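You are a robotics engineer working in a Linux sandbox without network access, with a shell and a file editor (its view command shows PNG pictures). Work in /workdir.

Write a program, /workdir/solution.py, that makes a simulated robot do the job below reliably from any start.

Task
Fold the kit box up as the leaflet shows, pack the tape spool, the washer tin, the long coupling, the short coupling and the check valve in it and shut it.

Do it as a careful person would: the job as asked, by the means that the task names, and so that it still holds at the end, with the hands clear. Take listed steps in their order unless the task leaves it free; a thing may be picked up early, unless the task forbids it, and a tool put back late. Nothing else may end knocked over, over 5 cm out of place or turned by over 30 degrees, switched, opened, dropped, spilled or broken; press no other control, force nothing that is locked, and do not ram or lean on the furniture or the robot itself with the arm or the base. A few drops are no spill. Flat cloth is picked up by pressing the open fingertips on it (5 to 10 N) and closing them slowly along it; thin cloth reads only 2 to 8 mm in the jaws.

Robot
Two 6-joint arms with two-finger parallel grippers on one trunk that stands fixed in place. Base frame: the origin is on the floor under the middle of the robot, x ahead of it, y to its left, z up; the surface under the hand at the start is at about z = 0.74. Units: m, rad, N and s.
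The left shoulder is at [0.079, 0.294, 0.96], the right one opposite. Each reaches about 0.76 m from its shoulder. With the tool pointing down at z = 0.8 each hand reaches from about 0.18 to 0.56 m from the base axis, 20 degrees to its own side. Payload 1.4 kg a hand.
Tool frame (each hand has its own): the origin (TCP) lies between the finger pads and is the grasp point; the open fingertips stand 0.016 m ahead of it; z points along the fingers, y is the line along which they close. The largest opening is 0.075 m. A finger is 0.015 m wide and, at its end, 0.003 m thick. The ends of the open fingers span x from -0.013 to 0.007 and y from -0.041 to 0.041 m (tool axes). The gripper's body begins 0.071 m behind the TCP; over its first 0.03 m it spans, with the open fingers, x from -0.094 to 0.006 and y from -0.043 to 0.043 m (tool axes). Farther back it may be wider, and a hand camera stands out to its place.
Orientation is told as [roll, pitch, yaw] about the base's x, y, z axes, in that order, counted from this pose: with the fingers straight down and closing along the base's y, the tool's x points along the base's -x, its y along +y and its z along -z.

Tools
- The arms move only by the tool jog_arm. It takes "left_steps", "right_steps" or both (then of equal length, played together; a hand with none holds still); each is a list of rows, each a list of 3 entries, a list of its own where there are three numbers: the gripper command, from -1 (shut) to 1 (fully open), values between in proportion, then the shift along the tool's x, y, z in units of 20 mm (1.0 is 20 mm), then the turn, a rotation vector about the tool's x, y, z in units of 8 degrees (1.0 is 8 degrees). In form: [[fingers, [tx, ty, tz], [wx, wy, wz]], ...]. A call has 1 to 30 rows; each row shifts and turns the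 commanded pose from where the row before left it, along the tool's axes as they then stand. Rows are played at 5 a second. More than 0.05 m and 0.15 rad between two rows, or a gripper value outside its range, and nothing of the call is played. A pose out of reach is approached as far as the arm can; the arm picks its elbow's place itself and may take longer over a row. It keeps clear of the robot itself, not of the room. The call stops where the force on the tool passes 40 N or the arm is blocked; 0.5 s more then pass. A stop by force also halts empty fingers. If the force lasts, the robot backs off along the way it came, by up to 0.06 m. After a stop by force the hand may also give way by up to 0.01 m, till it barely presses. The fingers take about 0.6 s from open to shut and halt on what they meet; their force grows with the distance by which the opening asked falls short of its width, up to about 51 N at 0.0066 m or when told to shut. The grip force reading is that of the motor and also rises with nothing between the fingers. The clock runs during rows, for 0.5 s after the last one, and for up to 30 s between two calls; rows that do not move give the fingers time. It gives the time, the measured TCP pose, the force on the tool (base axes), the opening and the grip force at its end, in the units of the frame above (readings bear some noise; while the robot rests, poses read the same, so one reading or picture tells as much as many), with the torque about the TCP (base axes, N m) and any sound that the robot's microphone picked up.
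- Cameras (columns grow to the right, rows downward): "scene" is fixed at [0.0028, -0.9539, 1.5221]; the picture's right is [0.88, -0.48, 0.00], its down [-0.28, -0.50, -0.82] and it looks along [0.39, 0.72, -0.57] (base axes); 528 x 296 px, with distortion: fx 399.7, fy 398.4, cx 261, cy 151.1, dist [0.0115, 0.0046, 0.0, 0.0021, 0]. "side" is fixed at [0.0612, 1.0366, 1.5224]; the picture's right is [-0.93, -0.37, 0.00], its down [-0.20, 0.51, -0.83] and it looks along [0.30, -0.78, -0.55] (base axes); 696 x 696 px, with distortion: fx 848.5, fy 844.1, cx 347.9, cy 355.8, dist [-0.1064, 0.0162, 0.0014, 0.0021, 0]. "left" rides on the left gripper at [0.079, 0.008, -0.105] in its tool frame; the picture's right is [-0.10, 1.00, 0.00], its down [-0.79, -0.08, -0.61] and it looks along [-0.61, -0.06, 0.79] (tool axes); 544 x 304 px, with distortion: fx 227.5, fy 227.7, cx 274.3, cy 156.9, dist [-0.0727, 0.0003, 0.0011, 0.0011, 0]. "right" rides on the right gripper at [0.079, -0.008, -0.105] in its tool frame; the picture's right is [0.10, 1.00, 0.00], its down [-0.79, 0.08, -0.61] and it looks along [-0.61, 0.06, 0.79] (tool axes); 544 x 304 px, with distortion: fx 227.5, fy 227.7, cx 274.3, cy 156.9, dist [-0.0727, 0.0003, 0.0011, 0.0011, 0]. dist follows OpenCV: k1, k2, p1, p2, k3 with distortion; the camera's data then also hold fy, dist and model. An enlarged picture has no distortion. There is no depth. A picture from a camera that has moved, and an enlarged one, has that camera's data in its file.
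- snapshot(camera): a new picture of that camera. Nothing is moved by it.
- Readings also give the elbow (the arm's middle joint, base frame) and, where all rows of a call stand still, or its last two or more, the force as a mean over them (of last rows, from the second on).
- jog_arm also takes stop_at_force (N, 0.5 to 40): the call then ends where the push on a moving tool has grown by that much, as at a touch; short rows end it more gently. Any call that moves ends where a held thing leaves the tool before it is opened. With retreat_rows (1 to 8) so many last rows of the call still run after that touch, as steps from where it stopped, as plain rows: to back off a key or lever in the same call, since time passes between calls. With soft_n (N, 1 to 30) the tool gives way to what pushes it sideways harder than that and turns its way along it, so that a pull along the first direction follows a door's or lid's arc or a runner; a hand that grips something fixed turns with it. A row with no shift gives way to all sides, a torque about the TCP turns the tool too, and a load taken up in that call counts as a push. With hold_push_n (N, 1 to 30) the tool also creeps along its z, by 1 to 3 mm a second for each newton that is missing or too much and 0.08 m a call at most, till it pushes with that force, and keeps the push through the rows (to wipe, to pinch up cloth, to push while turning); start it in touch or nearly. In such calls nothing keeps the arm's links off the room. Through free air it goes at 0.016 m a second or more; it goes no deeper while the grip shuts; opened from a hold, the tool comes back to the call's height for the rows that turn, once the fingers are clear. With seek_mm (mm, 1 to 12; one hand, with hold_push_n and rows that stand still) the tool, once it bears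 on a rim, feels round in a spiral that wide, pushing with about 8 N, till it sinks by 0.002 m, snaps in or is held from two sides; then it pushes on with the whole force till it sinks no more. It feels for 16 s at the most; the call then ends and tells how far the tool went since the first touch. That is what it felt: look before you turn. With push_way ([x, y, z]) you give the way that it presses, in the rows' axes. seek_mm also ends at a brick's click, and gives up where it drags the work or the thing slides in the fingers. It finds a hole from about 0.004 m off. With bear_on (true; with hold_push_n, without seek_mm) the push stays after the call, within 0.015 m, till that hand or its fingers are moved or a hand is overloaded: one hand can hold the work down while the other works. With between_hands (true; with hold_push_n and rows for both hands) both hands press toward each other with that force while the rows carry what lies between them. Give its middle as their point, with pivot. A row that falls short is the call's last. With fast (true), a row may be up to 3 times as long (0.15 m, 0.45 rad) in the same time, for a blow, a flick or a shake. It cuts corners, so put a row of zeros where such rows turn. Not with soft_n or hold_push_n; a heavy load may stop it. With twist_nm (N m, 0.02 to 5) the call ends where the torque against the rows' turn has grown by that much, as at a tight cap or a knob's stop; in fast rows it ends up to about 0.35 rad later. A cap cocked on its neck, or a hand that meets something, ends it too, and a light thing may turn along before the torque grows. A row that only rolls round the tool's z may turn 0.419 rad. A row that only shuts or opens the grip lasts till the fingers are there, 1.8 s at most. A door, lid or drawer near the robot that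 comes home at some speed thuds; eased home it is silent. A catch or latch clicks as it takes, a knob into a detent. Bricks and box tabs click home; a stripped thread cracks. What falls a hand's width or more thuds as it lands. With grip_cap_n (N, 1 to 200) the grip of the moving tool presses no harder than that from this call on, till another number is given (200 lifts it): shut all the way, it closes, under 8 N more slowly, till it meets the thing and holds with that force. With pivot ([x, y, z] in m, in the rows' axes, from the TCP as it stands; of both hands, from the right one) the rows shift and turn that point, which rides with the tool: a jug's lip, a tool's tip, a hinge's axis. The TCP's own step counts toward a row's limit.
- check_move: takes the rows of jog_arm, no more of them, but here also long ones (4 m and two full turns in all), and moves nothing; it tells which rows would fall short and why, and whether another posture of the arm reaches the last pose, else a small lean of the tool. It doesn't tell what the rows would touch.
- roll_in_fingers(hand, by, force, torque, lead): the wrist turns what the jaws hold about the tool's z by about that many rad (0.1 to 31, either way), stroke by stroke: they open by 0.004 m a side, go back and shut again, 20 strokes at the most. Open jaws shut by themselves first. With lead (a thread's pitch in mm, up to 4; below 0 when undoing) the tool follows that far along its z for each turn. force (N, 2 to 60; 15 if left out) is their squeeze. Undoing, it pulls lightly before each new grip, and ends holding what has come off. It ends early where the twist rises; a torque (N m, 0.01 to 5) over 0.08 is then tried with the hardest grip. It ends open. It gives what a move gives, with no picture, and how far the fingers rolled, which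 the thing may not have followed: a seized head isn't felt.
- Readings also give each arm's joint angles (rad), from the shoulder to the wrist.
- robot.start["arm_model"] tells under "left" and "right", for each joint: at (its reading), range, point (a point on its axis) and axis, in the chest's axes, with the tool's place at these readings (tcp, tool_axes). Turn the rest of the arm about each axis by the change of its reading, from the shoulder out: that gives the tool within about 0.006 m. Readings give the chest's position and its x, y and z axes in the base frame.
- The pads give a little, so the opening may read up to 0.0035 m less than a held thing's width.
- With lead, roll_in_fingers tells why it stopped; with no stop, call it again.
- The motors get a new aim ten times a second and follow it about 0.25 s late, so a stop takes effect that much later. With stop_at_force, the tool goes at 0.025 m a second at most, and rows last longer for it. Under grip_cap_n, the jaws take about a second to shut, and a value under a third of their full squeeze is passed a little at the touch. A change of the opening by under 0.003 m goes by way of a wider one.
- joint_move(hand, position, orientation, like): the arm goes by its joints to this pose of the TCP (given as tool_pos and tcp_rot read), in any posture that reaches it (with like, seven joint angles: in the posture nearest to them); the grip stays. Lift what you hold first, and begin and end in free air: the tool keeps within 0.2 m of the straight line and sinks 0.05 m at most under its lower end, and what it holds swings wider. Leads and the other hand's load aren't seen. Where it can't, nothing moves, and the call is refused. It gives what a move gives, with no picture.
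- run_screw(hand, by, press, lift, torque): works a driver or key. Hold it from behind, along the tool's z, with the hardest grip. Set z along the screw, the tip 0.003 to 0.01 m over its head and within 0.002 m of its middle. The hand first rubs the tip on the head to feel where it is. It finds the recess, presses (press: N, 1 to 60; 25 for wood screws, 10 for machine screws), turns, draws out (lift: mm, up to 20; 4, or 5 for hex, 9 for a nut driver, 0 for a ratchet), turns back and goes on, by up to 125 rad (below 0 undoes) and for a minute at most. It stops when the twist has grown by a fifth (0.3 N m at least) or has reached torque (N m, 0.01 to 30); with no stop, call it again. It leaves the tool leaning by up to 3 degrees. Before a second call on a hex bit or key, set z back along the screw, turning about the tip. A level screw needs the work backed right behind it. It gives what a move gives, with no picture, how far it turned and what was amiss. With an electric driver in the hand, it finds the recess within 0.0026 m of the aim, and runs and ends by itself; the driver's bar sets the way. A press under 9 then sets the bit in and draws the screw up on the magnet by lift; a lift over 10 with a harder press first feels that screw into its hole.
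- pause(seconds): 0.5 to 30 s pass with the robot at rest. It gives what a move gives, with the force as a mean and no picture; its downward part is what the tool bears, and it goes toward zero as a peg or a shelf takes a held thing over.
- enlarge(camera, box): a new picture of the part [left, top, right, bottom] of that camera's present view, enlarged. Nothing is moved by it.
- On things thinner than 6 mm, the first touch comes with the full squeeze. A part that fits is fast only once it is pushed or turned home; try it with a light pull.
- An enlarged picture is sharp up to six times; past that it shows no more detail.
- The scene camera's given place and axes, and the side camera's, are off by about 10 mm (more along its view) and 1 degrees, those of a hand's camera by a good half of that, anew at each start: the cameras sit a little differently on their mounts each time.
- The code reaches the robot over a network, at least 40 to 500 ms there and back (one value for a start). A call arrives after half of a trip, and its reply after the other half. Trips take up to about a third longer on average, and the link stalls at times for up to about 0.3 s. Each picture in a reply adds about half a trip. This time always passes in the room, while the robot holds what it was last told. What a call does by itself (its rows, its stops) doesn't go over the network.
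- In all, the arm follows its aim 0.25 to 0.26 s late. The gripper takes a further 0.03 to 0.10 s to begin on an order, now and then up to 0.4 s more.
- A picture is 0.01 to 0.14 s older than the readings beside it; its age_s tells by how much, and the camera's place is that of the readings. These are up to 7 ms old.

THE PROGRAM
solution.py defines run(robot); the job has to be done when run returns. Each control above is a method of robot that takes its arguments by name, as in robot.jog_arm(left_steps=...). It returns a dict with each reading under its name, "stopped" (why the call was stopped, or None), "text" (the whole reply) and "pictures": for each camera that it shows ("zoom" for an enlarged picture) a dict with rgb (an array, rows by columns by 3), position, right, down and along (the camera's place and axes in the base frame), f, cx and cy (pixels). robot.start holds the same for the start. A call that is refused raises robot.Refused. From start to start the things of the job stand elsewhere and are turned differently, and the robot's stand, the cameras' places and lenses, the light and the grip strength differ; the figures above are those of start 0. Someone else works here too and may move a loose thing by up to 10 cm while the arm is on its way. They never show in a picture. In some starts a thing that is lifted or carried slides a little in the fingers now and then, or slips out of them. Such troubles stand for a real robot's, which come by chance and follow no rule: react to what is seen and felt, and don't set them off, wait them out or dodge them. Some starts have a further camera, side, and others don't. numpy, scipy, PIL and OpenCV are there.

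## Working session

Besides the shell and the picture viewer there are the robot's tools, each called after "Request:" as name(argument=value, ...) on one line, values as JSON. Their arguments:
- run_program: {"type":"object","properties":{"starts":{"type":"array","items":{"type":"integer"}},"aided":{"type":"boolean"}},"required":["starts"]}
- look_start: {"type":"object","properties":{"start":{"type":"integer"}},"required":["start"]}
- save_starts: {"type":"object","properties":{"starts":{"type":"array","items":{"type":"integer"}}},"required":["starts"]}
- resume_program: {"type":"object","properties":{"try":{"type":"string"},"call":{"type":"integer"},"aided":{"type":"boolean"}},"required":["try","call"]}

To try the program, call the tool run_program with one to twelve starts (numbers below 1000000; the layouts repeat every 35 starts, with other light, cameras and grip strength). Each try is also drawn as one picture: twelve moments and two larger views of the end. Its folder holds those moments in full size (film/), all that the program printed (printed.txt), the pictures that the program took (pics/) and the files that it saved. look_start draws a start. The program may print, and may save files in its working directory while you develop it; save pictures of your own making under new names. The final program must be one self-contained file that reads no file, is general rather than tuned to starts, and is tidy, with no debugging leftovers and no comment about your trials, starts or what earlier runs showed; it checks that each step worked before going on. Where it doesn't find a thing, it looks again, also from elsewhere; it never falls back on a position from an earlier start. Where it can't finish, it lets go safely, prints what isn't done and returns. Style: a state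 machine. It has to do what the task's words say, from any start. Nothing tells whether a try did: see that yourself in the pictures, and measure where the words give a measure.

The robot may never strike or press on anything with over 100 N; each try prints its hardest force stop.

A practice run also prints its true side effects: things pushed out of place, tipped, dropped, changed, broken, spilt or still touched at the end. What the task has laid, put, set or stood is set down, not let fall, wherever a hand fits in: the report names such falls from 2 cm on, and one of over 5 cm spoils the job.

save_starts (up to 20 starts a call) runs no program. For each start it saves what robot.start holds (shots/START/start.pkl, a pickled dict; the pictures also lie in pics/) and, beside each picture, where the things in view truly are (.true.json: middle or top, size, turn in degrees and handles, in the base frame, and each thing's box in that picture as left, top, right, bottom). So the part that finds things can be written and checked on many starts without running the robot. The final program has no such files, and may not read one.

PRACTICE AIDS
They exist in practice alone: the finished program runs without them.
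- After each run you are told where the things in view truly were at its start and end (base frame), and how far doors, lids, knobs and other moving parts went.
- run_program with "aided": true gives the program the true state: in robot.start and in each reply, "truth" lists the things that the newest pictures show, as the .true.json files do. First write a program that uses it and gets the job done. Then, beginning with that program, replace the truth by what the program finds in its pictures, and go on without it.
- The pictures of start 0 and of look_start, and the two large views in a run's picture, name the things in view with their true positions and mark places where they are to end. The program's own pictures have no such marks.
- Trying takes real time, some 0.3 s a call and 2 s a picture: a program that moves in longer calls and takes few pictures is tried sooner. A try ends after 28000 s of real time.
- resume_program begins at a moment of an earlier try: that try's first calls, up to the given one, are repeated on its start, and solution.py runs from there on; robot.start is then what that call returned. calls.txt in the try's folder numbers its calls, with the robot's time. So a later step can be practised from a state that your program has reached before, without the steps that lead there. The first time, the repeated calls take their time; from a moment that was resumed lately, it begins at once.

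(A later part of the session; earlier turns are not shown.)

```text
truly, at the start (base frame, m): kit box middle [0.337, -0.185, 0.741], turned 128.0 degrees; tape spool middle [0.359, 0.258, 0.748], turned -23.0 degrees; kit box inside top [0.335, -0.186, 0.743], turned 128.0 degrees; washer tin middle [0.507, 0.22, 0.75], turned -70.0 degrees; long coupling middle [0.418, -0.51, 0.761], turned 155.0 degrees; short coupling middle [0.568, -0.358, 0.754], turned -92.0 degrees; check valve middle [0.257, -0.538, 0.752], turned -165.0 degrees; kit box left back ear middle [0.33, -0.34, 0.741], turned to 0.0 degrees (shut 90.0, open 0.0); kit box left side middle [0.41, -0.277, 0.741], turned to -0.0 degrees (shut 90.0, open 0.0); kit box left lid wing middle [0.244, -0.394, 0.741], turned to 0.0 degrees (shut 90.0, open 0.0); kit box back wall middle [0.257, -0.249, 0.741], turned to -0.0 degrees (shut 90.0, open 0.0); kit box left front ear middle [0.49, -0.213, 0.741], turned to -0.0 degrees (shut 90.0, open 0.0); kit box lid middle [0.181, -0.309, 0.741], turned to -0.0 degrees (shut 90.0, open 0.0); kit box front wall middle [0.417, -0.121, 0.741], turned to -0.0 degrees (shut 90.0, open 0.0); kit box wall top middle [0.44, -0.104, 0.741], turned to -0.0 degrees (shut 90.0, open 0.0); kit box lid flap middle [0.108, -0.366, 0.741], turned to -0.0 degrees (shut 90.0, open 0.0)
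truly, at the end (base frame, m): kit box middle [0.39, 0.042, 0.741], turned 178.0 degrees; tape spool middle [0.347, 0.065, 0.751], turned -55.0 degrees; kit box inside top [0.39, 0.04, 0.743], turned 178.0 degrees; long coupling middle [0.385, 0.007, 0.764], turned 168.0 degrees; short coupling middle [0.436, 0.004, 0.757], turned -13.0 degrees; check valve middle [0.342, 0.007, 0.755], turned -16.0 degrees; kit box wall top middle [0.393, 0.115, 0.793], turned to 84.8 degrees (shut 90.0, open 0.0); kit box right front ear middle [0.331, 0.117, 0.767], turned to 89.6 degrees (shut 90.0, open 0.0); kit box front wall middle [0.393, 0.118, 0.767], turned to 89.5 degrees (shut 90.0, open 0.0); kit box inner wall middle [0.393, 0.111, 0.768], turned to 94.6 degrees (shut 90.0, open 0.0); kit box lid flap middle [0.393, 0.107, 0.765], turned to 84.7 degrees (shut 90.0, open 0.0); kit box left front ear middle [0.455, 0.113, 0.767], turned to 89.6 degrees (shut 90.0, open 0.0); kit box right side middle [0.299, 0.045, 0.767], turned to 89.8 degrees (shut 90.0, open 0.0); kit box right lid wing middle [0.304, 0.04, 0.77], turned to 91.7 degrees (shut 90.0, open 0.0); kit box lid middle [0.39, 0.034, 0.789], turned to 94.8 degrees (shut 90.0, open 0.0); kit box back wall middle [0.387, -0.036, 0.767], turned to 87.7 degrees (shut 90.0, open 0.0)
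truly, parts that move: kit box left back ear turns from 90 (shut) to 0 (open) degrees: 0 at the start, -77.9 to 166.9 on the way, 89.5 at the end; kit box left side turns from 90 (shut) to 0 (open) degrees: -0 at the start, -0.1 to 161 on the way, 90.3 at the end; kit box left lid wing turns from 90 (shut) to 0 (open) degrees: 0 at the start, 0 to 172 on the way, 91.9 at the end; kit box back wall turns from 90 (shut) to 0 (open) degrees: -0 at the start, -1.8 to 90.5 on the way, 87.7 at the end; kit box left front ear turns from 90 (shut) to 0 (open) degrees: -0 at the start, -78 to 149.8 on the way, 89.6 at the end; kit box lid turns from 90 (shut) to 0 (open) degrees: -0 at the start, -0.8 to 95 on the way, 94.8 at the end; kit box front wall turns from 90 (shut) to 0 (open) degrees: -0 at the start, -0.1 to 91.5 on the way, 89.5 at the end; kit box wall top turns from 90 (shut) to 0 (open) degrees: -0 at the start, -0.1 to 97.7 on the way, 84.8 at the end
The box is folded, packed and shut.

start 143: the program ran to its end; ended at 1682 s after 775 calls; force stops 1, the hardest at 40 N; side effects: none; picture: runs/083_start143/film.png
truly, at the start (base frame, m): kit box middle [0.441, -0.128, 0.741], turned -35.0 degrees; tape spool middle [0.472, 0.342, 0.748], turned -48.0 degrees; kit box inside top [0.442, -0.126, 0.743], turned -35.0 degrees; washer tin middle [0.676, 0.317, 0.75], turned 70.0 degrees; long coupling middle [0.481, -0.395, 0.761], turned -55.0 degrees; short coupling middle [0.476, -0.534, 0.754], turned 130.0 degrees; check valve middle [0.341, -0.371, 0.752], turned 7.0 degrees; kit box inner wall middle [0.35, -0.259, 0.741], turned to -0.0 degrees (shut 90.0, open 0.0); kit box left lid wing middle [0.469, 0.099, 0.741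], turned to 0.0 degrees (shut 90.0, open 0.0); kit box wall top middle [0.366, -0.235, 0.741], turned to -0.0 degrees (shut 90.0, open 0.0); kit box right front ear middle [0.479, -0.279, 0.741], turned to -0.0 degrees (shut 90.0, open 0.0); kit box front wall middle [0.383, -0.212, 0.741], turned to -0.0 degrees (shut 90.0, open 0.0)
truly, at the end (base frame, m): kit box middle [0.387, -0.042, 0.741], turned 0.0 degrees; tape spool middle [0.347, -0.064, 0.751], turned -4.0 degrees; kit box inside top [0.387, -0.041, 0.743], turned 0.0 degrees; washer tin middle [0.43, -0.066, 0.753], turned 14.0 degrees; long coupling middle [0.381, -0.02, 0.764], turned -8.0 degrees; short coupling middle [0.433, -0.01, 0.757], turned -134.0 degrees; check valve middle [0.336, -0.008, 0.755], turned 128.0 degrees; kit box wall top middle [0.388, -0.116, 0.793], turned to 83.9 degrees (shut 90.0, open 0.0); kit box left front ear middle [0.326, -0.116, 0.767], turned to 89.6 degrees (shut 90.0, open 0.0); kit box front wall middle [0.388, -0.119, 0.767], turned to 89.5 degrees (shut 90.0, open 0.0); kit box inner wall middle [0.388, -0.112, 0.768], turned to 95.6 degrees (shut 90.0, open 0.0); kit box lid flap middle [0.388, -0.108, 0.765], turned to 84.6 degrees (shut 90.0, open 0.0); kit box right front ear middle [0.45, -0.115, 0.767], turned to 89.6 degrees (shut 90.0, open 0.0); kit box left side middle [0.296, -0.043, 0.767], turned to 90.2 degrees (shut 90.0, open 0.0); kit box lid middle [0.387, -0.035, 0.789], turned to 94.8 degrees (shut 90.0, open 0.0); kit box left lid wing middle [0.301, -0.038, 0.77], turned to 91.0 degrees (shut 90.0, open 0.0)
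truly, parts that move: kit box inner wall turns from 90 (shut) to 0 (open) degrees: -0 at the start, -0 to 110.2 on the way, 95.6 at the end; kit box left lid wing turns from 90 (shut) to 0 (open) degrees: 0 at the start, 0 to 172 on the way, 91 at the end; kit box wall top turns from 90 (shut) to 0 (open) degrees: -0 at the start, -0.1 to 97.6 on the way, 83.9 at the end; kit box right front ear turns from 90 (shut) to 0 (open) degrees: -0 at the start, -76.5 to 148.4 on the way, 89.6 at the end; kit box front wall turns from 90 (shut) to 0 (open) degrees: -0 at the start, -0.1 to 91.4 on the way, 89.5 at the end; kit box left front ear turns from 90 (shut) to 0 (open) degrees: -0 at the start, -78.8 to 150.1 on the way, 89.6 at the end; kit box right side turns from 90 (shut) to 0 (open) degrees: 0 at the start, 0 to 160.6 on the way, 90 at the end; kit box left side turns from 90 (shut) to 0 (open) degrees: 0 at the start, 0 to 161.5 on the way, 90.2 at the end
While creasing the lid's wings and flap: a move fell short.
While packing the parts: the washer tin isn't in the fingers.
The box is folded, packed and shut.

start 148: the program ran to its end; ended at 328 s after 176 calls; force stops 0; side effects: none; picture: runs/083_start148/film.png
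truly, at the start (base frame, m): kit box middle [0.436, -0.12, 0.741], turned 29.0 degrees; tape spool middle [0.371, 0.245, 0.748], turned -27.0 degrees; kit box inside top [0.435, -0.119, 0.743], turned 29.0 degrees; washer tin middle [0.525, 0.204, 0.75], turned 116.0 degrees; long coupling middle [0.373, -0.528, 0.761], turned 105.0 degrees; short coupling middle [0.234, -0.385, 0.754], turned -155.0 degrees; check valve middle [0.559, -0.333, 0.752], turned -153.0 degrees; kit box left lid wing middle [0.245, 0.006, 0.741], turned to 0.0 degrees (shut 90.0, open 0.0); kit box lid middle [0.34, 0.055, 0.741], turned to 0.0 degrees (shut 90.0, open 0.0); kit box lid flap middle [0.296, 0.136, 0.741], turned to 0.0 degrees (shut 90.0, open 0.0); kit box left back ear middle [0.285, -0.087, 0.741], turned to 0.0 degrees (shut 90.0, open 0.0); kit box back wall middle [0.387, -0.031, 0.741], turned to -0.0 degrees (shut 90.0, open 0.0); kit box left front ear middle [0.383, -0.266, 0.741], turned to -0.0 degrees (shut 90.0, open 0.0); kit box left side middle [0.333, -0.177, 0.741], turned to 0.0 degrees (shut 90.0, open 0.0); kit box right lid wing middle [0.432, 0.109, 0.741], turned to 0.0 degrees (shut 90.0, open 0.0); kit box right back ear middle [0.49, 0.025, 0.741], turned to 0.0 degrees (shut 90.0, open 0.0)
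truly, at the end (base frame, m): kit box middle [0.436, -0.12, 0.741], turned 29.0 degrees; tape spool middle [0.371, 0.245, 0.748], turned -27.0 degrees; kit box inside top [0.435, -0.119, 0.743], turned 29.0 degrees; washer tin middle [0.525, 0.204, 0.75], turned 116.0 degrees; long coupling middle [0.373, -0.528, 0.761], turned 105.0 degrees; short coupling middle [0.234, -0.385, 0.754], turned -155.0 degrees; check valve middle [0.559, -0.333, 0.752], turned -153.0 degrees; kit box left front ear middle [0.383, -0.266, 0.741], turned to -0.0 degrees (shut 90.0, open 0.0); kit box left side middle [0.333, -0.177, 0.741], turned to 0.0 degrees (shut 90.0, open 0.0); kit box wall top middle [0.499, -0.235, 0.741], turned to -0.0 degrees (shut 90.0, open 0.0); kit box inner wall middle [0.513, -0.26, 0.741], turned to -0.0 degrees (shut 90.0, open 0.0); kit box front wall middle [0.485, -0.21, 0.741], turned to -0.0 degrees (shut 90.0, open 0.0); kit box lid flap middle [0.296, 0.136, 0.741], turned to 0.0 degrees (shut 90.0, open 0.0); kit box right lid wing middle [0.432, 0.109, 0.741], turned to 0.0 degrees (shut 90.0, open 0.0); kit box left back ear middle [0.285, -0.087, 0.741], turned to 0.0 degrees (shut 90.0, open 0.0); kit box lid middle [0.34, 0.055, 0.741], turned to 0.0 degrees (shut 90.0, open 0.0)
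truly, parts that move: kit box left lid wing turns from 90 (shut) to 0 (open) degrees: 0 at the start, 0 to 0 on the way, 0 at the end; kit box lid turns from 90 (shut) to 0 (open) degrees: 0 at the start, 0 to 0 on the way, 0 at the end; kit box lid flap turns from 90 (shut) to 0 (open) degrees: 0 at the start, 0 to 0 on the way, 0 at the end; kit box left back ear turns from 90 (shut) to 0 (open) degrees: 0 at the start, 0 to 0 on the way, 0 at the end; kit box back wall turns from 90 (shut) to 0 (open) degrees: -0 at the start, -0 to -0 on the way, -0 at the end; kit box left front ear turns from 90 (shut) to 0 (open) degrees: -0 at the start, -0 to -0 on the way, -0 at the end; kit box left side turns from 90 (shut) to 0 (open) degrees: 0 at the start, 0 to 0 on the way, 0 at the end; kit box right lid wing turns from 90 (shut) to 0 (open) degrees: 0 at the start, 0 to 0 on the way, 0 at the end
While finding the box and the parts: the views of the flat box disagree.
While finding the box and the parts: the views of the flat box disagree.
While finding the box and the parts: the views of the flat box disagree.
Not done: finding the box and the parts; clearing room to fold; creasing the side walls; standing the side walls up; folding the ears in; creasing the front wall; rolling the front wall over; creasing the lid's wings and flap; standing the lid's wings and flap up; creasing the back wall; packing the parts; checking the contents; shutting the lid; pressing the front wall home.
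```

```bash
cd /workdir && ls runs | tail -15 && grep -n -i 'misfit\|disagree' runs/083_start148/log.txt | cut -c1-400; ls runs/083_start148 runs/083_start148/pics | head -80
```

```text
080_start110
081_start113
082_start113
083_start105
083_start106
083_start108
083_start109
083_start111
083_start112
083_start115
083_start119
083_start122
083_start143
083_start148
083_start89
3:misfits 1.8 2 14 [1.3 1.3 1.4 1.4]
4:PRINT While finding the box and the parts: the views of the flat box disagree.
6:misfits 1.8 1 13 [1.3 1.5 1.7 1.8]
7:PRINT While finding the box and the parts: the views of the flat box disagree.
9:misfits 1.8 0 12 [1.2 1.2 1.3 2. ]
10:PRINT While finding the box and the parts: the views of the flat box disagree.
runs/083_start148:
calls.txt
film
film.png
log.txt
pics
printed.txt
rec.pkl
solution.py
state_0.pkl
state_116.pkl
state_58.pkl

runs/083_start148/pics:
000_left.json
000_left.png
000_right.json
000_right.png
000_scene.json
000_scene.png
000_side.json
000_side.png
005_left.json
005_left.png
008_left.json
008_left.png
010_left.json
010_left.png
013_left.json
013_left.png
016_left.json
016_left.png
018_left.json
018_left.png
021_left.json
021_left.png
023_left.json
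023_left.png
026_left.json
026_left.png
028_left.json
028_left.png
031_left.json
031_left.png
033_left.json
033_left.png
037_right.json
037_right.png
040_right.json
040_right.png
042_right.json
042_right.png
045_right.json
045_right.png
048_right.json
048_right.png
050_right.json
050_right.png
053_right.json
053_right.png
055_right.json
055_right.png
058_right.json
058_right.png
061_right.json
061_right.png
063_right.json
063_right.png
066_right.json
066_right.png
080_left.json
080_left.png
082_left.json
082_left.png
085_left.json
085_left.png
087_left.json
087_left.png
090_left.json
090_left.png
```

```bash
cd /workdir && sed -n 1,330p dev/src/3_job.py
```

```text
# ---------------------------------------------------------------- looking about

NEAR, FAR = -1, 1
SIDES = [("side", FAR), ("side", NEAR)]
EARS = [("ear", sx, sy) for sy in (-1, 1) for sx in (FAR, NEAR)]
WINGS = [("wing", NEAR), ("wing", FAR)]
LID_RIMS = WINGS + ["flap"]
# Fingertip places and attitudes of the left hand; the right hand takes their mirror images.
HOME = (330, 330, 170), (-45,)
OVERVIEW = (300, 260, 230), (0, -3)
TABLE_VIEWS = [((290, 300, 230), (0, -8)), ((400, 130, 210), (-10, 25)),
               ((430, 340, 200), (10, 25)), ((310, 440, 200), (20, -3, -10))]
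# Attitudes and distances from which the flat blank is viewed.
BLANK_VIEWS = [(45, 5, 10, 330), (0, -5, -20, 300), (0, 0, 0, 280), (0, 0, 30, 330), (-45, 25, 0, 330),
               (-90, 0, 25, 310), (-100, 25, 0, 330), (-90, 0, -20, 310), (-60, 0, 0, 390)]


class Bench:
    """What is known about the table, the box and the parts, and ways to find it out."""

    def __init__(self, robot):
        self.driver = Driver(robot, self.obstacles)
        self.parts = list_parts()
        self.box = None
        self.table_edge = None
        self.front = self.rear = None       # the arms on the front wall's and the lid's side
        self.searches = 0
        self.unsure = {}                    # the range of each hinge worked on since the last look
        self.mishaps = []                   # other sets of angles that this work may have left
        self.pinch_shifts = {}              # how much farther out each edge is to be pinched

    def obstacles(self):
        tops = [(*(part.place + part.extent * np.array(cos_sin(angle))), part.height)
                for part in self.parts if part.place is not None for angle in range(0, 360, 90)]
        return np.vstack([np.zeros((1, 3)), *tops, *([self.box.edges()] if self.box else [])])

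    def go_home(self, arm):
        self.driver.travel(arm, Frame(mirror=arm.side).aim(*HOME, opening=0))
        self.driver.anchor(arm)

    def view_table(self, arm):
        """Pictures of the arm's half of the table; each search takes them from other places."""
        shift = np.array([(0, 0, 0), (25, -50, -30), (10, 45, -50)][self.searches % 3])
        for point, axes in TABLE_VIEWS:
            self.driver.travel(arm, Frame(mirror=arm.side).aim(point + shift, axes, opening=0))
            yield self.driver.photograph(arm)

    def view_blank(self, arm):
        """Pictures of the blank from many sides."""
        frame = Frame(mirror=arm.side)
        for *axes, distance in BLANK_VIEWS:
            spot = self.box.world((0, 60, 0)) if self.box else (430, 0, 0)
            aim = frame.aim(frame.local(spot), axes, opening=0,
                            by=np.array([79 - 0.37 * distance, 0, 0.93 * distance - 105]))
            for _ in range(20):
                if arm.leeway(aim) > 0.12 and apply(aim.tool, np.vstack(hand_hulls(0)))[:, 0].max() < 560:
                    self.driver.travel(arm, aim)
                    yield self.driver.photograph(arm)
                    break
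                aim.tool[:3, 3] += 0.12 * (frame.world((340, 150, 150)) - aim.tool[:3, 3])

    def survey(self):
        """Find the blank, calibrate both arms on it, and find the table's edge and the parts."""
        arms, views, shots = self.driver.arms, [], []
        self.box = None
        for arm in sorted(arms, key=lambda arm: -arm.side * arm.tool[1, 3]):
            self.go_home(arm)
        for arm in arms:
            for number, picture in enumerate(itertools.chain(self.view_table(arm), self.view_blank(arm))):
                shots.append((arm, arm.joints, picture, number < len(TABLE_VIEWS)))
                blank, camera, information, fitting = max(
                    ((blank, *locate_camera(picture, blank)) for blank in search_blank(picture)),
                    key=lambda found: found[-1])
                if fitting > 0.66 and picture.silhouette(blank.solids())[picture.valid].sum() > 9000:
                    self.box = blank
                    views.append((arm, arm.joints, blank, camera, information))
            self.go_home(arm)
        self.searches += 1
        mirror = np.sign(sum(view[2].mirror for view in views))
        views = [view for view in views if view[2].mirror == mirror]
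        if not views:
            raise Setback("the flat box isn't in sight")
        self.box, misfits, correction = calibrate(arms, views)
        log('misfits', round(correction, 1), [view[0].name[0] for view in views].count('l'), len(views), np.sort(misfits)[-4:])
        agreeing = [view[0] for view, misfit in zip(views, misfits) if misfit < 4]
        if min(map(agreeing.count, arms)) < 4 or correction > 3.5 + self.searches:
            raise Setback("the views of the flat box disagree")
        self.rear, self.front = arms[::self.box.mirror]
        for arm, joints, picture, _ in shots:
            picture.camera = arm.true_pose(joints) @ arm.mount
        self.table_edge = find_table_edge([shot[2] for shot in shots])
        self.note_parts([shot[2] for shot in shots if shot[3]], self.parts)

    def note_parts(self, pictures, parts, strictness=1):
        """Record where the pictures show the parts."""
        taken = [part.place for part in self.parts if part not in parts and part.place is not None]
        found = find_parts(pictures, parts, taken, strictness)
        for part in parts:
            part.place, part.heading, part.sure = found.get(part, (None, None, False))

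    def find_lost_parts(self):
        """Search the table, half by half; returns whether the place of every part is then known."""
        for strictness in (1, 1, 0.8, 0.55):
            for arm in self.driver.arms:
                lost = [part for part in self.parts if part.place is None]
                if not lost:
                    return True
                self.go_home(self.driver.other(arm))
                self.note_parts(list(self.view_table(arm)), lost, strictness)
            self.searches += 1
        return all(part.place is not None for part in self.parts)

    def take_station(self, arm):
        """Hover where the arm's camera sees its end of the box."""
        frame, y = Frame(mirror=self.box.mirror), self.box.y * self.box.mirror
        if abs(self.box.yaw) > 12 or not -200 < y < 30:
            aim = Frame(mirror=arm.side).aim(*OVERVIEW, opening=0)
        elif arm is self.front:
            aim = frame.aim((425, y - 125, 185), (80,), opening=0)
        else:
            aim = frame.aim((325, y + 285, 215), (-80,), opening=0)
        self.driver.travel(arm, aim)
        self.driver.anchor(arm)

    def look(self):
        """Measure the box with both cameras; if it isn't as expected, also from elsewhere."""
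        for arm in sorted(self.driver.arms, key=lambda arm: arm.side * arm.tool[1, 3]):
            self.take_station(arm)
        pictures = [self.driver.photograph(arm) for arm in self.driver.arms]
        if self.measure(pictures, 0, 0.62):
            return
        for arm in self.driver.arms:
            self.driver.travel(arm, Frame(mirror=arm.side).aim(*OVERVIEW, opening=0))
        pictures += [self.driver.photograph(arm) for arm in self.driver.arms]
        if not self.measure(pictures, 120, 0.4):
            raise Setback("the box doesn't look as it should")

    def measure(self, pictures, radius, least_fit):
        guesses = [self.box.bent(angles) for angles in ({}, *self.mishaps)]
        box, fitting = find_box(pictures, guesses, self.unsure, radius)
        box = box.bent({name: np.clip(box.angles[name], *limits) for name, limits in self.unsure.items()})
        note_fit(pictures, box, fitting)
        if fitting > least_fit:
            self.box, self.unsure, self.mishaps = box, {}, []
        return fitting > least_fit

    def glance(self, arm):
        """Refine the box's place as seen by a hand that is about to work on it."""
        picture = self.driver.photograph(arm)
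        box, fitting = fit_box([picture], self.box, {}, leeway=1.5)
        note_fit([picture], box, fitting)
        if fitting < 0.35:
            raise Setback("the box has moved")
        self.box = box


# ---------------------------------------------------------------- folding

class Folder(Bench):
    """The hand movements that fold the box. Places are given in the box's axes."""

    def slim(self, arm, lean=10, tilt=26):
        """An attitude that leaves the other hand the most room."""
        return (10, lean, -tilt) if arm is self.front else (-10, lean, tilt)

    def on_panel(self, panel, point, fingers, across, lean=0, **details):
        """An aim with the fingers in a panel's plane, one on each side of it."""
        z, x = np.r_[fingers, 0], np.r_[across, 0]
        axes = panel[:3, :3] @ np.c_[x, np.cross(z, x), z] @ spin((0, -1, 0), lean)
        return self.box.aim(apply(panel, (*point, CARD / 2)), axes, **details)

    def felt(self, arm, point=TIP):
        """Where a point of the tool has got to, in the box's axes."""
        return self.box.local(apply(arm.tool, np.multiply(point, (1, self.box.mirror, 1))))

    def require_card(self, arm, what, layers=1):
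        if not 2 * layers - 1 < arm.gap < 4 * layers + 2:
            raise Setback(f"the {what} isn't in the fingers")

    @contextlib.contextmanager
    def holding_down(self, arm, spot, push):
        """Pin the box to the table with one hand's fingertips."""
        def aim(height, force=0):
            return box.aim((*spot, height), self.slim(arm), force=(0, 0, -force), opening=0)

        box = self.box
        self.driver.travel(arm, aim(90))
        self.driver.go(arm, aim(10))
        self.driver.go(arm, aim(3), aim(1, push / 2), aim(0, push), stride=4)
        yield
        self.driver.go(arm, aim(2, 6), aim(6), aim(100))

    def usual_place(self, y):
        """The box's x, y and yaw for most work; y is counted toward the lid's side."""
        return np.array([np.clip(self.table_edge + 92, 385, 398), y * self.box.mirror, 0.0])

    def bring(self, y, least_x=0, most_x=np.inf, tolerance=15):
        """Slide the box square to the robot, to a y counted toward the lid's side."""
        goal = self.usual_place(y)
        goal[0] = np.clip(goal[0], least_x + 6, most_x - 6)
        for attempt in range(6):
            box = self.box
            if (np.abs(goal - (box.x, box.y, box.yaw)) < np.array([13, tolerance, 5]) * (1 + attempt / 4)).all() \
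                    and least_x <= box.x <= most_x:
                return
            if box.angles["side", NEAR] > 60:
                self.carry_by_wall(goal)
            else:
                self.drag(goal, by_corners=attempt > 1)
            self.look()
        raise Setback("the box won't slide into place")

    def drag(self, goal, by_corners):
        """Slide the flat blank toward a goal (x, y, yaw) under one fingertip of each hand.

        If the card is too slippery for that, they stand in inner corners of its outline instead.
        """
        def stage(share):
            moved = box.changed([], start + share * (goal - start))
            moved.x -= max(0, far_side(moved) - farthest)
            return moved

        def far_side(blank):
            return np.vstack(blank.solids())[:, 0].max()

        def fingertip(arm, share, height=0, push=0, sliding=False):
            (x, y), axes = touches[arm]
            if (x, y) in corners(arm):
                x, height = x - 7 * sliding * np.sign(x), height - CARD
            point = stage(share).world((x, y, height))
            way = stage(share + 0.01).world((x, y, height)) - point
            force = sliding * (push / 2 * way / (np.linalg.norm(way) + 0.02) + extra[arm]) - push * UP
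            return level.aim(level.local(point), axes, force=level.local(force), opening=0)

        def lag(arm):
            return (apply(arm.target, TIP) - apply(arm.tool, TIP)) * (1, 1, 0)

        def corners(arm):
            x, y = (103, -143) if arm is self.front else (95, 279)
            return [(-np.copysign(x, box.local(stage(1).world((0, y, 0)))[0]), y)] * by_corners

        def drawback(pair):
            return sum(-500 if spot in corners(arm) else abs(spot[0]) + abs(spot[1] - best)
                       for arm, (spot, _), best in zip(arms, pair, (-40, 180)))

        def options(arm, share):
            slants = (8, 12), (-5, 15), (12, 22), (24, 16), (34, 12)
            for spot in (*corners(arm), *itertools.product((0, -55, 55), (-160, -100, -30, 40, 100, 170, 240))):
                points = [stage(part).world((*spot, 30)) for part in (0, share)]
                if min(point[0] for point in points) > self.table_edge + 25:
                    for axes in (self.slim(arm, *slant) for slant in slants):
                        if all(arm.leeway(level.aim(level.local(point), axes)) > 0.2 for point in points):
                            yield spot, axes
                            break

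        box, arms = self.box, (self.front, self.rear)
        start, level = np.array([box.x, box.y, box.yaw]), Frame(mirror=box.mirror)
        farthest = max(far_side(box), far_side(box.changed([], goal)))
        for share in (1, 0.5, 0.25):
            pairs = [pair for pair in itertools.product(*(options(arm, share) for arm in arms))
                     if pair[1][0][1] - pair[0][0][1] >= 200]
            if pairs:
                break
        else:
            raise Setback("the blank is out of reach")
        touches, extra, load = dict(zip(arms, min(pairs, key=drawback))), dict.fromkeys(arms, 0), 8
        log('  touches', *touches.values(), share)
        for arm in arms:
            self.driver.travel(arm, fingertip(arm, 0, 40))
        self.driver.move({arm: [fingertip(arm, 0, 8), fingertip(arm, 0, 3), fingertip(arm, 0, 2, load)]
                          for arm in arms}, 8)
        count = int(np.abs((goal - start) * (1, 1, 3)).max() * share / 7) + 2
        first_lag, parts = {arm: lag(arm) for arm in arms}, np.linspace(0, share, count)
        self.box = stage(share)
        for _ in range(7):
            self.driver.move({arm: [fingertip(arm, part, 2, load, True) for part in parts] for arm in arms})
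            behind = {arm: lag(arm) - first_lag[arm] for arm in arms}
            log('  drag', *behind.values())
            if max(map(np.linalg.norm, behind.values())) < 4:
                break
            extra, parts = {arm: extra[arm] + np.clip(0.2 * behind[arm], -2.5, 2.5) for arm in arms}, [share]
        self.driver.move({arm: [fingertip(arm, share, 2, 5), fingertip(arm, share, 4), fingertip(arm, share, 40)]
                          for arm in arms})

    def carry_by_wall(self, goal, tipping=0):
        """Grip a wall and move the box to a goal (x, y, yaw).

        On the way it is tipped about the front (above 0) or back wall's crease, which bends
        that crease against the table.
        """
        def aim(tip=0, height=0, **details):
            crease = about(np.array([0, -np.sign(tipping) * HALF_Y, CARD / 2]), (1, 0, 0), tip)
            return self.on_panel(pose(height * UP) @ crease @ wall, *hold, **details)

        driver, box = self.driver, self.box
        arm = self.rear if tipping < 0 or (not tipping and box.y * box.mirror > 30) else self.front
        if tipping < 0:
            wall, hold = pose((0, 3.5, 0)) @ fold("front", 90), ((-30, -110), (0, 1), (-1, 0), 20)
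        else:
            wall, hold = fold(("side", NEAR), 90), ((-116, -13), (1, 0), (0, 1 if arm is self.rear else -1))
        self.go_home(driver.other(arm))
        driver.travel(arm, aim(0, 70, opening=50))
        driver.go(arm, aim())
        driver.go(arm, *[aim(opening=0)] * 4)
        self.require_card(arm, "wall", 3 if tipping < 0 else 1)
        if tipping:
            driver.go(arm, *[aim(tip, force=-2 * UP) for tip in np.linspace(0, tipping, 7)[1:]])
            driver.go(arm, *[aim(tip) for tip in np.linspace(tipping, 0, 5)[1:]])
        self.box = box.changed([], goal)
        driver.go(arm, aim(), stride=12)
        driver.go(arm, *[aim(opening=35)] * 3, aim(0, 70))

    def crease(self, arm, edge, inward, yaw, lean, opening):
        """Start a fold in a flat panel; returns whether the pinch held to the end.

        One finger stands on the table at the panel's edge, the other pins the card behind the
        crease; they squeeze, and the hand tips over the inner finger.
        """
        def outer(gap):
            return np.array([TIP[0], -sign * gap / 2, TIP[2]])

        def inner(gap):
            return outer(-gap)

        def by_outer(height, tilt=-5, gap=opening, **details):
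            return self.box.aim(np.r_[edge, height] - margin * inward, (yaw, lean, sign * tilt), outer(gap), **details)

        def by_inner(tilt, gap, height=0, push=0, **details):
            return self.box.aim(pivot + height * UP, (yaw, lean, sign * tilt), inner(gap),
                                force=-push * UP, **details)
```

```bash
cd /workdir && cat dev/src/2_vision.py
```

```text
# ---------------------------------------------------------------- the box

CARD = 3.0
WALL = 51.0             # height of the walls
FLAP = 43.0             # width of the lid's wings and flap
HALF_X, HALF_Y = 91.5, 76.5
LID_START, LID_END, WING_X = 127.5, 270.5, 86.9


def describe_blank():
    """Hinges (parent, point, axis) and panel outlines of the flat blank.

    The origin is the middle of the base, y points to the lid and x away from the robot.
    """
    def rectangle(x0, x1, y0, y1):
        return [(x0, y0), (x1, y0), (x1, y1), (x0, y1)]

    hinges = {"front": ("base", (0, -HALF_Y), (-1, 0)), "top": ("front", (0, -127.5), (-1, 0)),
              "inner": ("top", (0, -134.2), (-1, 0)), "back": ("base", (0, HALF_Y), (1, 0)),
              "lid": ("back", (0, LID_START), (1, 0)), "flap": ("lid", (0, LID_END), (1, 0))}
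    panels = [("base", rectangle(-HALF_X, HALF_X, -HALF_Y, HALF_Y)),
              ("front", rectangle(-93, 93, -127.5, -HALF_Y)),
              ("top", rectangle(-89.5, 89.5, -134.2, -127.5)),
              ("inner", [(-86.5, -182.5), (86.5, -182.5), (89, -134.2), (-89, -134.2)]),
              ("back", rectangle(-91.3, 91.3, HALF_Y, LID_START)),
              ("lid", rectangle(-88, 88, LID_START, LID_END)),
              ("flap", [(-82.5, LID_END), (82.5, LID_END), (70.5, 313.3), (-70.5, 313.3)])]
    wing = [(WING_X, 134), (96, 136), (104.5, 141.5), (113, 151), (121.5, 164), (130, 181),
            (130, 247), (WING_X, 264.4)]
    ear = [(95.2, 73), (141, 73), (141, 112), (131, 132), (95.2, 132)]
    for sx in (-1, 1):
        hinges["side", sx] = ("base", (sx * HALF_X, 0), (0, -sx))
        hinges["wing", sx] = ("lid", (sx * WING_X, 0), (0, -sx))
        panels += [(("side", sx), rectangle(sx * HALF_X, sx * 142.2, -73.7, 73.7)),
                   (("wing", sx), np.multiply(wing, (sx, 1))),
                   ("inner", rectangle(sx * 34, sx * 68, -185.7, -175))]
        for sy in (-1, 1):
            hinges["ear", sx, sy] = (("side", sx), (0, sy * 73), (sy, 0))
            panels.append((("ear", sx, sy), np.multiply(ear, (sx, sy))))
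    return hinges, [(name, np.c_[outline, np.full(len(outline), CARD / 2)])
                    for name, outline in panels]


def sample_edges(spacing=5):
    """Panel number, point and direction of samples along all panel edges."""
    samples = []
    for number, (_, outline) in enumerate(PANELS):
        for first, second in zip(outline, np.roll(outline, -1, axis=0)):
            length = np.linalg.norm(second - first)
            count = int(length / spacing) if length > 9 else 0
            samples += [(number, first + (second - first) * (i + 0.5) / count,
                         (second - first) / length) for i in range(count)]
    return [np.array(column) for column in zip(*samples)]


HINGES, PANELS = describe_blank()
EDGE_PANELS, EDGE_POINTS, EDGE_DIRECTIONS = sample_edges()
PANEL_MIDDLES = np.array([outline.mean(axis=0) for _, outline in PANELS])
PANEL_SOLIDS = [np.vstack([outline - UP * CARD / 2, outline + UP * CARD / 2])
                for _, outline in PANELS]


def fold(name, *angles):
    """Where a panel lies in the box's axes, given the hinge angles from the base out to it."""
    if not angles:
        return np.eye(4)
    parent, point, axis = HINGES[name]
    return fold(parent, *angles[:-1]) @ about(np.r_[point, CARD / 2], (*axis, 0), angles[-1])


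class Box(Frame):
    """Place and hinge angles of the box as last seen."""

    def __init__(self, *place):
        super().__init__(*place)
        self.angles = dict.fromkeys(HINGES, 0.0)

    @property
    def lid_angle(self):
        """0 when the lid lies flat on the table, 180 when it is shut."""
        return self.angles["back"] + self.angles["lid"]

    def changed(self, names, values):
        """A copy with another x, y and yaw (the first values) and other angles."""
        result = self.bent(dict(zip(names, values[3:])))
        result.x, result.y, result.yaw = values[:3]
        return result

    def bent(self, angles):
        """A copy with some other angles."""
        result = copy.copy(self)
        result.angles = {**self.angles, **angles}
        return result

    def panel_poses(self):
        poses = {"base": self.transform}
        for name, (parent, _, _) in HINGES.items():
            angle = self.angles[name]
            poses[name] = poses[parent] @ fold(name, angle) if angle else poses[parent]
        return np.array([poses[name] for name, _ in PANELS])

    def edges(self):
        return carry(self.panel_poses()[EDGE_PANELS], EDGE_POINTS)

    def solids(self):
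        return [apply(*pair) for pair in zip(self.panel_poses(), PANEL_SOLIDS)]


# ---------------------------------------------------------------- seeing

class Picture:
    """An undistorted hand camera picture, balanced so that the table is grey."""

    FOCAL, CENTRE, SIZE = 220.0, np.array([320.0, 186.0]), (640, 360)

    def __init__(self, raw, camera, blockers):
        self.camera = camera
        lens = np.array([[raw["f"], 0, raw["cx"]], [0, raw.get("fy", raw["f"]), raw["cy"]], [0, 0, 1]])
        ideal = np.array([[self.FOCAL, 0, self.CENTRE[0]], [0, self.FOCAL, self.CENTRE[1]], [0, 0, 1]])
        columns, rows = cv2.initUndistortRectifyMap(
            lens, np.array(raw.get("dist", np.zeros(5)), float), None, ideal, self.SIZE, cv2.CV_32FC1)
        height, width = raw["rgb"].shape[:2]
        hidden = cv2.dilate(self.silhouette(blockers), np.ones((13, 21), np.uint8))
        self.valid = ((columns > 1) & (columns < width - 2) & (rows > 1) & (rows < height - 2)
                      & (hidden == 0))
        rgb = cv2.remap(raw["rgb"].astype(np.float32), columns, rows, cv2.INTER_LINEAR)
        glaring = rgb > 249
        pixels = rgb[self.valid][::7] + 1
        redness = pixels[:, 0] / pixels[:, 2]
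        grey = pixels[(redness > 0.8) & (redness < 1.3) & (pixels[:, 1] > 40) & (pixels[:, 1] < 240)]
        if len(grey) > 200:
            rgb = np.where(glaring.all(axis=2)[..., None], rgb, rgb * np.median(grey[:, 1:2] / grey, axis=0))
        self.rgb = rgb
        smooth = cv2.GaussianBlur(rgb, (0, 0), 0.7)
        self.warmth = smooth[..., 0] - smooth[..., 2]
        self.glare = glaring.any(axis=2) & (self.warmth < 30)       # card and table look alike there
        least = np.where(glaring.any(axis=2), 0.1, 0.19)
        self.cardness = (np.clip((self.warmth / (smooth[..., 0] + 12) - least) / 0.08, -1, 1)
                         * self.valid * np.where(self.glare, 0.35, 1))

    def project(self, points, camera=None):
        camera = self.camera if camera is None else camera
        seen = (points - camera[:3, 3]) @ camera[:3, :3]
        return self.CENTRE + self.FOCAL * seen[..., :2] / np.maximum(seen[..., 2:], 10)

    def silhouette(self, solids, camera=None):
        """Mask of the pixels that convex solids cover."""
        camera = self.camera if camera is None else camera
        mask = np.zeros(self.SIZE[::-1], np.uint8)
        for solid in solids:
            if ((solid - camera[:3, 3]) @ camera[:3, 2]).max() > 10:
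                hull = cv2.convexHull(np.int32(16 * self.project(solid, camera)))
                cv2.fillConvexPoly(mask, hull, 1, shift=4)
        return mask

    def overhead(self, layer, xs, ys, height):
        """A layer of the picture as it lies in a level plane: rows along x, columns along y."""
        grid = np.stack(np.meshgrid(xs, ys, [height], indexing="ij"), axis=-1)[:, :, 0]
        pixels = self.project(grid).astype(np.float32)
        return cv2.remap(layer.astype(np.float32), pixels, None, cv2.INTER_LINEAR)

    def agreement(self, solids):
        """Card pixels less other pixels within the solids' silhouette."""
        return float(self.cardness[self.silhouette(solids) > self.glare].sum())

    def match_edges(self, box, camera, reach):
        """Pair samples of the box's outline with card edges up to `reach` pixels away.

        Returns their panels, points on the panels, pixels and normals, and the number in view.
        """
        def sample(layer, pixels, order=1):
            return map_coordinates(layer, [pixels[..., 1], pixels[..., 0]], order=order)

        poses = box.panel_poses()[EDGE_PANELS]
        points, faces = carry(poses, EDGE_POINTS), poses[:, :3, 2]
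        pixels = self.project(points, camera)
        along = self.project(carry(poses, EDGE_POINTS + EDGE_DIRECTIONS), camera) - pixels
        normals = along[:, ::-1] * (1, -1) / (np.linalg.norm(along, axis=1)[:, None] + 1e-9)
        inward = self.project(carry(poses, PANEL_MIDDLES[EDGE_PANELS]), camera) - pixels
        normals *= np.where((normals * inward).sum(axis=1) > 0, -1, 1)[:, None]
        facing = np.sign(((camera[:3, 3] - points) * faces).sum(axis=1))[:, None] * CARD / 2
        bulge = ((self.project(points + faces * facing, camera) - pixels) * normals).sum(axis=1)[:, None]
        beyond = pixels + normals * np.abs(bulge)
        pixels = pixels + normals * np.maximum(bulge, 0)
        covered, valid = self.silhouette(box.solids(), camera), self.valid.view(np.uint8)
        visible = (points - camera[:3, 3]) @ camera[:3, 2] > 40
        for distance in (2, 4.5):
            visible &= sample(covered, beyond + distance * normals, 0) == 0
        for distance in (-3, 3):
            visible &= sample(valid, pixels + distance * normals, 0) > 0
        visible &= sample(self.glare.view(np.uint8), pixels - (reach + 1) * normals, 0) == 0
        steps = np.arange(-reach - 3, reach + 3.01, 0.25)
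        lines = pixels[:, None] + normals[:, None] * steps[:, None]
        warmth, cardness = sample(self.warmth, lines), sample(self.cardness, lines)
        drop = ((warmth[:, 8:-16] - warmth[:, 16:-8])
                * (cardness[:, 4:-20] > 0.3) * (cardness[:, 24:] < -0.3))
        found = visible & (drop.max(axis=1) > 8)
        pixels = pixels + normals * steps[12:-12][drop.argmax(axis=1)][:, None]
        local = EDGE_POINTS + UP * facing * (bulge > 0)
        return EDGE_PANELS[found], local[found], pixels[found], normals[found], visible.sum()


def carry(poses, points):
    """Each point by its own pose."""
    return np.einsum("nij,nj->ni", poses[:, :3, :3], points) + poses[:, :3, 3]


def fit_edges(pictures, layout, values, expected, spread, reaches):
    """Adjust values until the box and cameras of layout(values) fit the card's edges.

    Returns the values, their information matrix and the share of the outline that fits.
    """
    def misses(trial):
        box, cameras = layout(trial)
        poses = box.panel_poses()
        return np.concatenate([
            ((picture.project(carry(poses[panels], points), camera) - pixels) * normals).sum(axis=1)
            for picture, camera, (panels, points, pixels, normals, _)
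            in zip(pictures, cameras, matches)])

    spread = np.asarray(spread, float)
    for reach in reaches:
        box, cameras = layout(values)
        matches = [picture.match_edges(box, camera, reach)
                   for picture, camera in zip(pictures, cameras)]
        for _ in range(2):
            miss = misses(values)
            slopes = np.transpose([misses(values + step) - miss
                                   for step in np.diag(spread / 1000)]) * 1000
            change = np.zeros(len(values))
            for _ in range(6):
                weights = 1 / (1 + ((miss + slopes @ change) / (reach / 4)) ** 2)
                information = slopes.T @ (slopes * weights[:, None]) + np.eye(len(values))
                change = -np.linalg.solve(
                    information, slopes.T @ (weights * miss) + (values - expected) / spread)
            values = values + change * spread
    fitting = np.exp(-(misses(values) / 1.5) ** 2).sum() / max(40, sum(match[-1] for match in matches))
    return values, information / np.outer(spread, spread), fitting


def locate_camera(picture, box):
    """Camera pose from which the box looks as in the picture, its information, and the fit."""
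    values, information, fitting = fit_edges(
        [picture], lambda six: (box, [picture.camera @ nudge(six)]), np.zeros(6), 0,
        [20] * 3 + [0.1] * 3, (30, 20, 12, 6, 3, 2))
    return picture.camera @ nudge(values), information, fitting


def search_blank(picture):
    """The likeliest places of the flat blank, one for each way round."""
    cell = 5
    xs, ys = np.arange(-150, 1000, cell), np.arange(-750, 750, cell)
    chart = picture.overhead(picture.cardness, xs, ys, CARD)
    guesses = []
    for mirror in (1, -1):
        scored = []
        for yaw in range(-90, 90, 4):
            template = np.zeros((141, 141), np.float32)
            for solid in Box(0, 0, yaw, mirror).solids():
                outline = np.int32(16 * (solid[:, 1::-1] / cell + 70))
                cv2.fillConvexPoly(template, cv2.convexHull(outline), 1, shift=4)
            _, score, _, (column, row) = cv2.minMaxLoc(cv2.matchTemplate(chart, template, cv2.TM_CCORR))
            scored.append((score, xs[row + 70], ys[column + 70], yaw, mirror))
        guesses.append(Box(*max(scored)[1:]))
    return guesses


def search_box(pictures, box, unsure, radius):
    """The box, moved by up to `radius`, as it covers the most card, and how much that is.

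    `unsure` gives the range of each hinge whose angle is to be found.
    """
    def agreement(values):
        solids = box.changed(names, values).solids()
        return (sum(picture.agreement(solids) for picture in pictures)
                - np.abs(values - expected)[3:].sum())

    names = list(unsure)
    expected = np.array([box.x, box.y, box.yaw] + [box.angles[name] for name in names], float)
    units, shifts = np.eye(len(expected)), np.arange(-radius, radius + 1, 40)
    best = max((expected + x * units[0] + y * units[1] for x in shifts for y in shifts), key=agreement)
    for stride in (20, 8, 3):
        for i, name in enumerate(names, 3):
            angles = np.arange(unsure[name][0], unsure[name][1] + 1, 5)
            best = max([best] + [best + (angle - best[i]) * units[i] for angle in angles], key=agreement)
        steps = [sign * stride * units[i] / (1, 1, 3)[i] for i in range(3) for sign in (1, -1)]
        for _ in range(12):
            previous, best = best, max([best] + [best + step for step in steps], key=agreement)
            if best is previous:
                break
    return box.changed(names, best), agreement(best)


def fit_box(pictures, box, doubts, leeway=30):
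    """The box fitted to the card's edges, and the fit; `doubts` says how far angles may be off."""
    def layout(values):
        wobbles = values[3 + len(names):].reshape(-1, 2)
        return (box.changed(names, values),
                [picture.camera @ nudge((0, 0, 0, *wobble, 0))
                 for picture, wobble in zip(pictures, wobbles)])

    names, still = list(doubts), [0] * 2 * len(pictures)
    expected = np.array([box.x, box.y, box.yaw] + [box.angles[name] for name in names] + still, float)
    spread = [leeway, leeway, leeway / 3, *doubts.values()] + [0.001] * len(still)
    values, _, fitting = fit_edges(pictures, layout, expected, expected, spread, (8, 5, 3, 2))
    return box.changed(names, values), fitting


def find_box(pictures, guesses, unsure, radius):
    """The state of the box that fits the pictures best, and the fit; the first guess is expected."""
    def fitted(box):
        doubts = {name: 3 for name in HINGES if box.angles[name]}
        return fit_box(pictures, box, {**doubts, **dict.fromkeys(unsure, 10)})

    def better(old, new):
        return new if new[1] > old[1] + 0.005 else old

    rough, _ = max((search_box(pictures, guess, unsure, radius) for guess in guesses),
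                   key=lambda found: found[1])
    best = better(fitted(search_box(pictures, guesses[0], {}, radius)[0]), fitted(rough))
    for name, source in itertools.product(unsure, (rough, guesses[0])):
        if abs(source.angles[name] - best[0].angles[name]) > 7:
            best = better(best, fitted(best[0].bent({name: source.angles[name]})))
    return best


def calibrate(arms, views):
    """Fit each arm's joint offsets, footing and camera mount to views of the flat blank.

    A view is (arm, joint readings, blank, camera pose that fits this blank, its information).
    Returns the blank at its fitted place, each view's misfit and the largest correction, both
    in standard deviations.
    """
    def adopt(scaled):
        values = usual + scaled * spread
        for arm, (offsets, footing, mount) in zip(arms, values[:36].reshape(2, 3, 6)):
            arm.offsets, arm.footing = offsets, nudge(footing)
            arm.mount = arm.stated_mount @ nudge(mount)
        return first.changed([], values[36:])

    def misfits(scaled):
        place = adopt(scaled).transform
        rows = [whiten @ difference(place @ relative, arm.true_pose(joints) @ arm.mount)
                for arm, joints, relative, whiten in fixed]
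        # The world's axes are tied to the readings straight ahead of each shoulder.
        rows += [np.ravel([(arm.true_pose(joints) - arm.forward(joints)[0])[:3, 3] / 3
                           for joints in ahead]) for arm in arms]
        return np.array(rows)

    ahead = [arms[0].solve(pose((x, arms[0].points[0, 1], 60), TOOL_DOWN))[0] for x in (300, 450)]
    jitter = np.diag([0.5] * 3 + [0.002] * 3) ** 2
    fixed = [(arm, joints, inverse(blank.transform) @ camera,
              np.linalg.cholesky(np.linalg.inv(np.linalg.inv(information) + jitter)).T)
             for arm, joints, blank, camera, information in views]
    first = views[0][2]
    usual = np.concatenate([np.r_[np.zeros(8), -5, 0.003 * arm.side, -0.019, np.zeros(7)] for arm in arms]
                           + [(first.x, first.y, first.yaw)])
    spread = np.array(([0.04] * 6 + [10, 8, 5, 0.004, 0.004, 0.01] + [5, 5, 12] + [0.01] * 3) * 2
                      + [100, 100, 30])
    scaled = np.zeros(len(usual))
    for _ in range(3):
        miss = misfits(scaled).ravel()
        slopes = np.transpose([misfits(scaled + step / 1000).ravel() - miss
                               for step in np.eye(len(scaled))]) * 1000
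        change, weights = None, np.ones(len(miss))
        for _ in range(8):
            change = -np.linalg.solve(slopes.T @ (slopes * weights[:, None]) + np.eye(len(scaled)),
                                      slopes.T @ (weights * miss) + scaled)
            weights = np.repeat(1 / (1 + ((miss + slopes @ change).reshape(-1, 6) ** 2).mean(axis=1) / 3), 6)
        scaled = scaled + change
    return adopt(scaled), np.abs(misfits(scaled)[:len(views)]).max(axis=1), np.abs(scaled).max()
```

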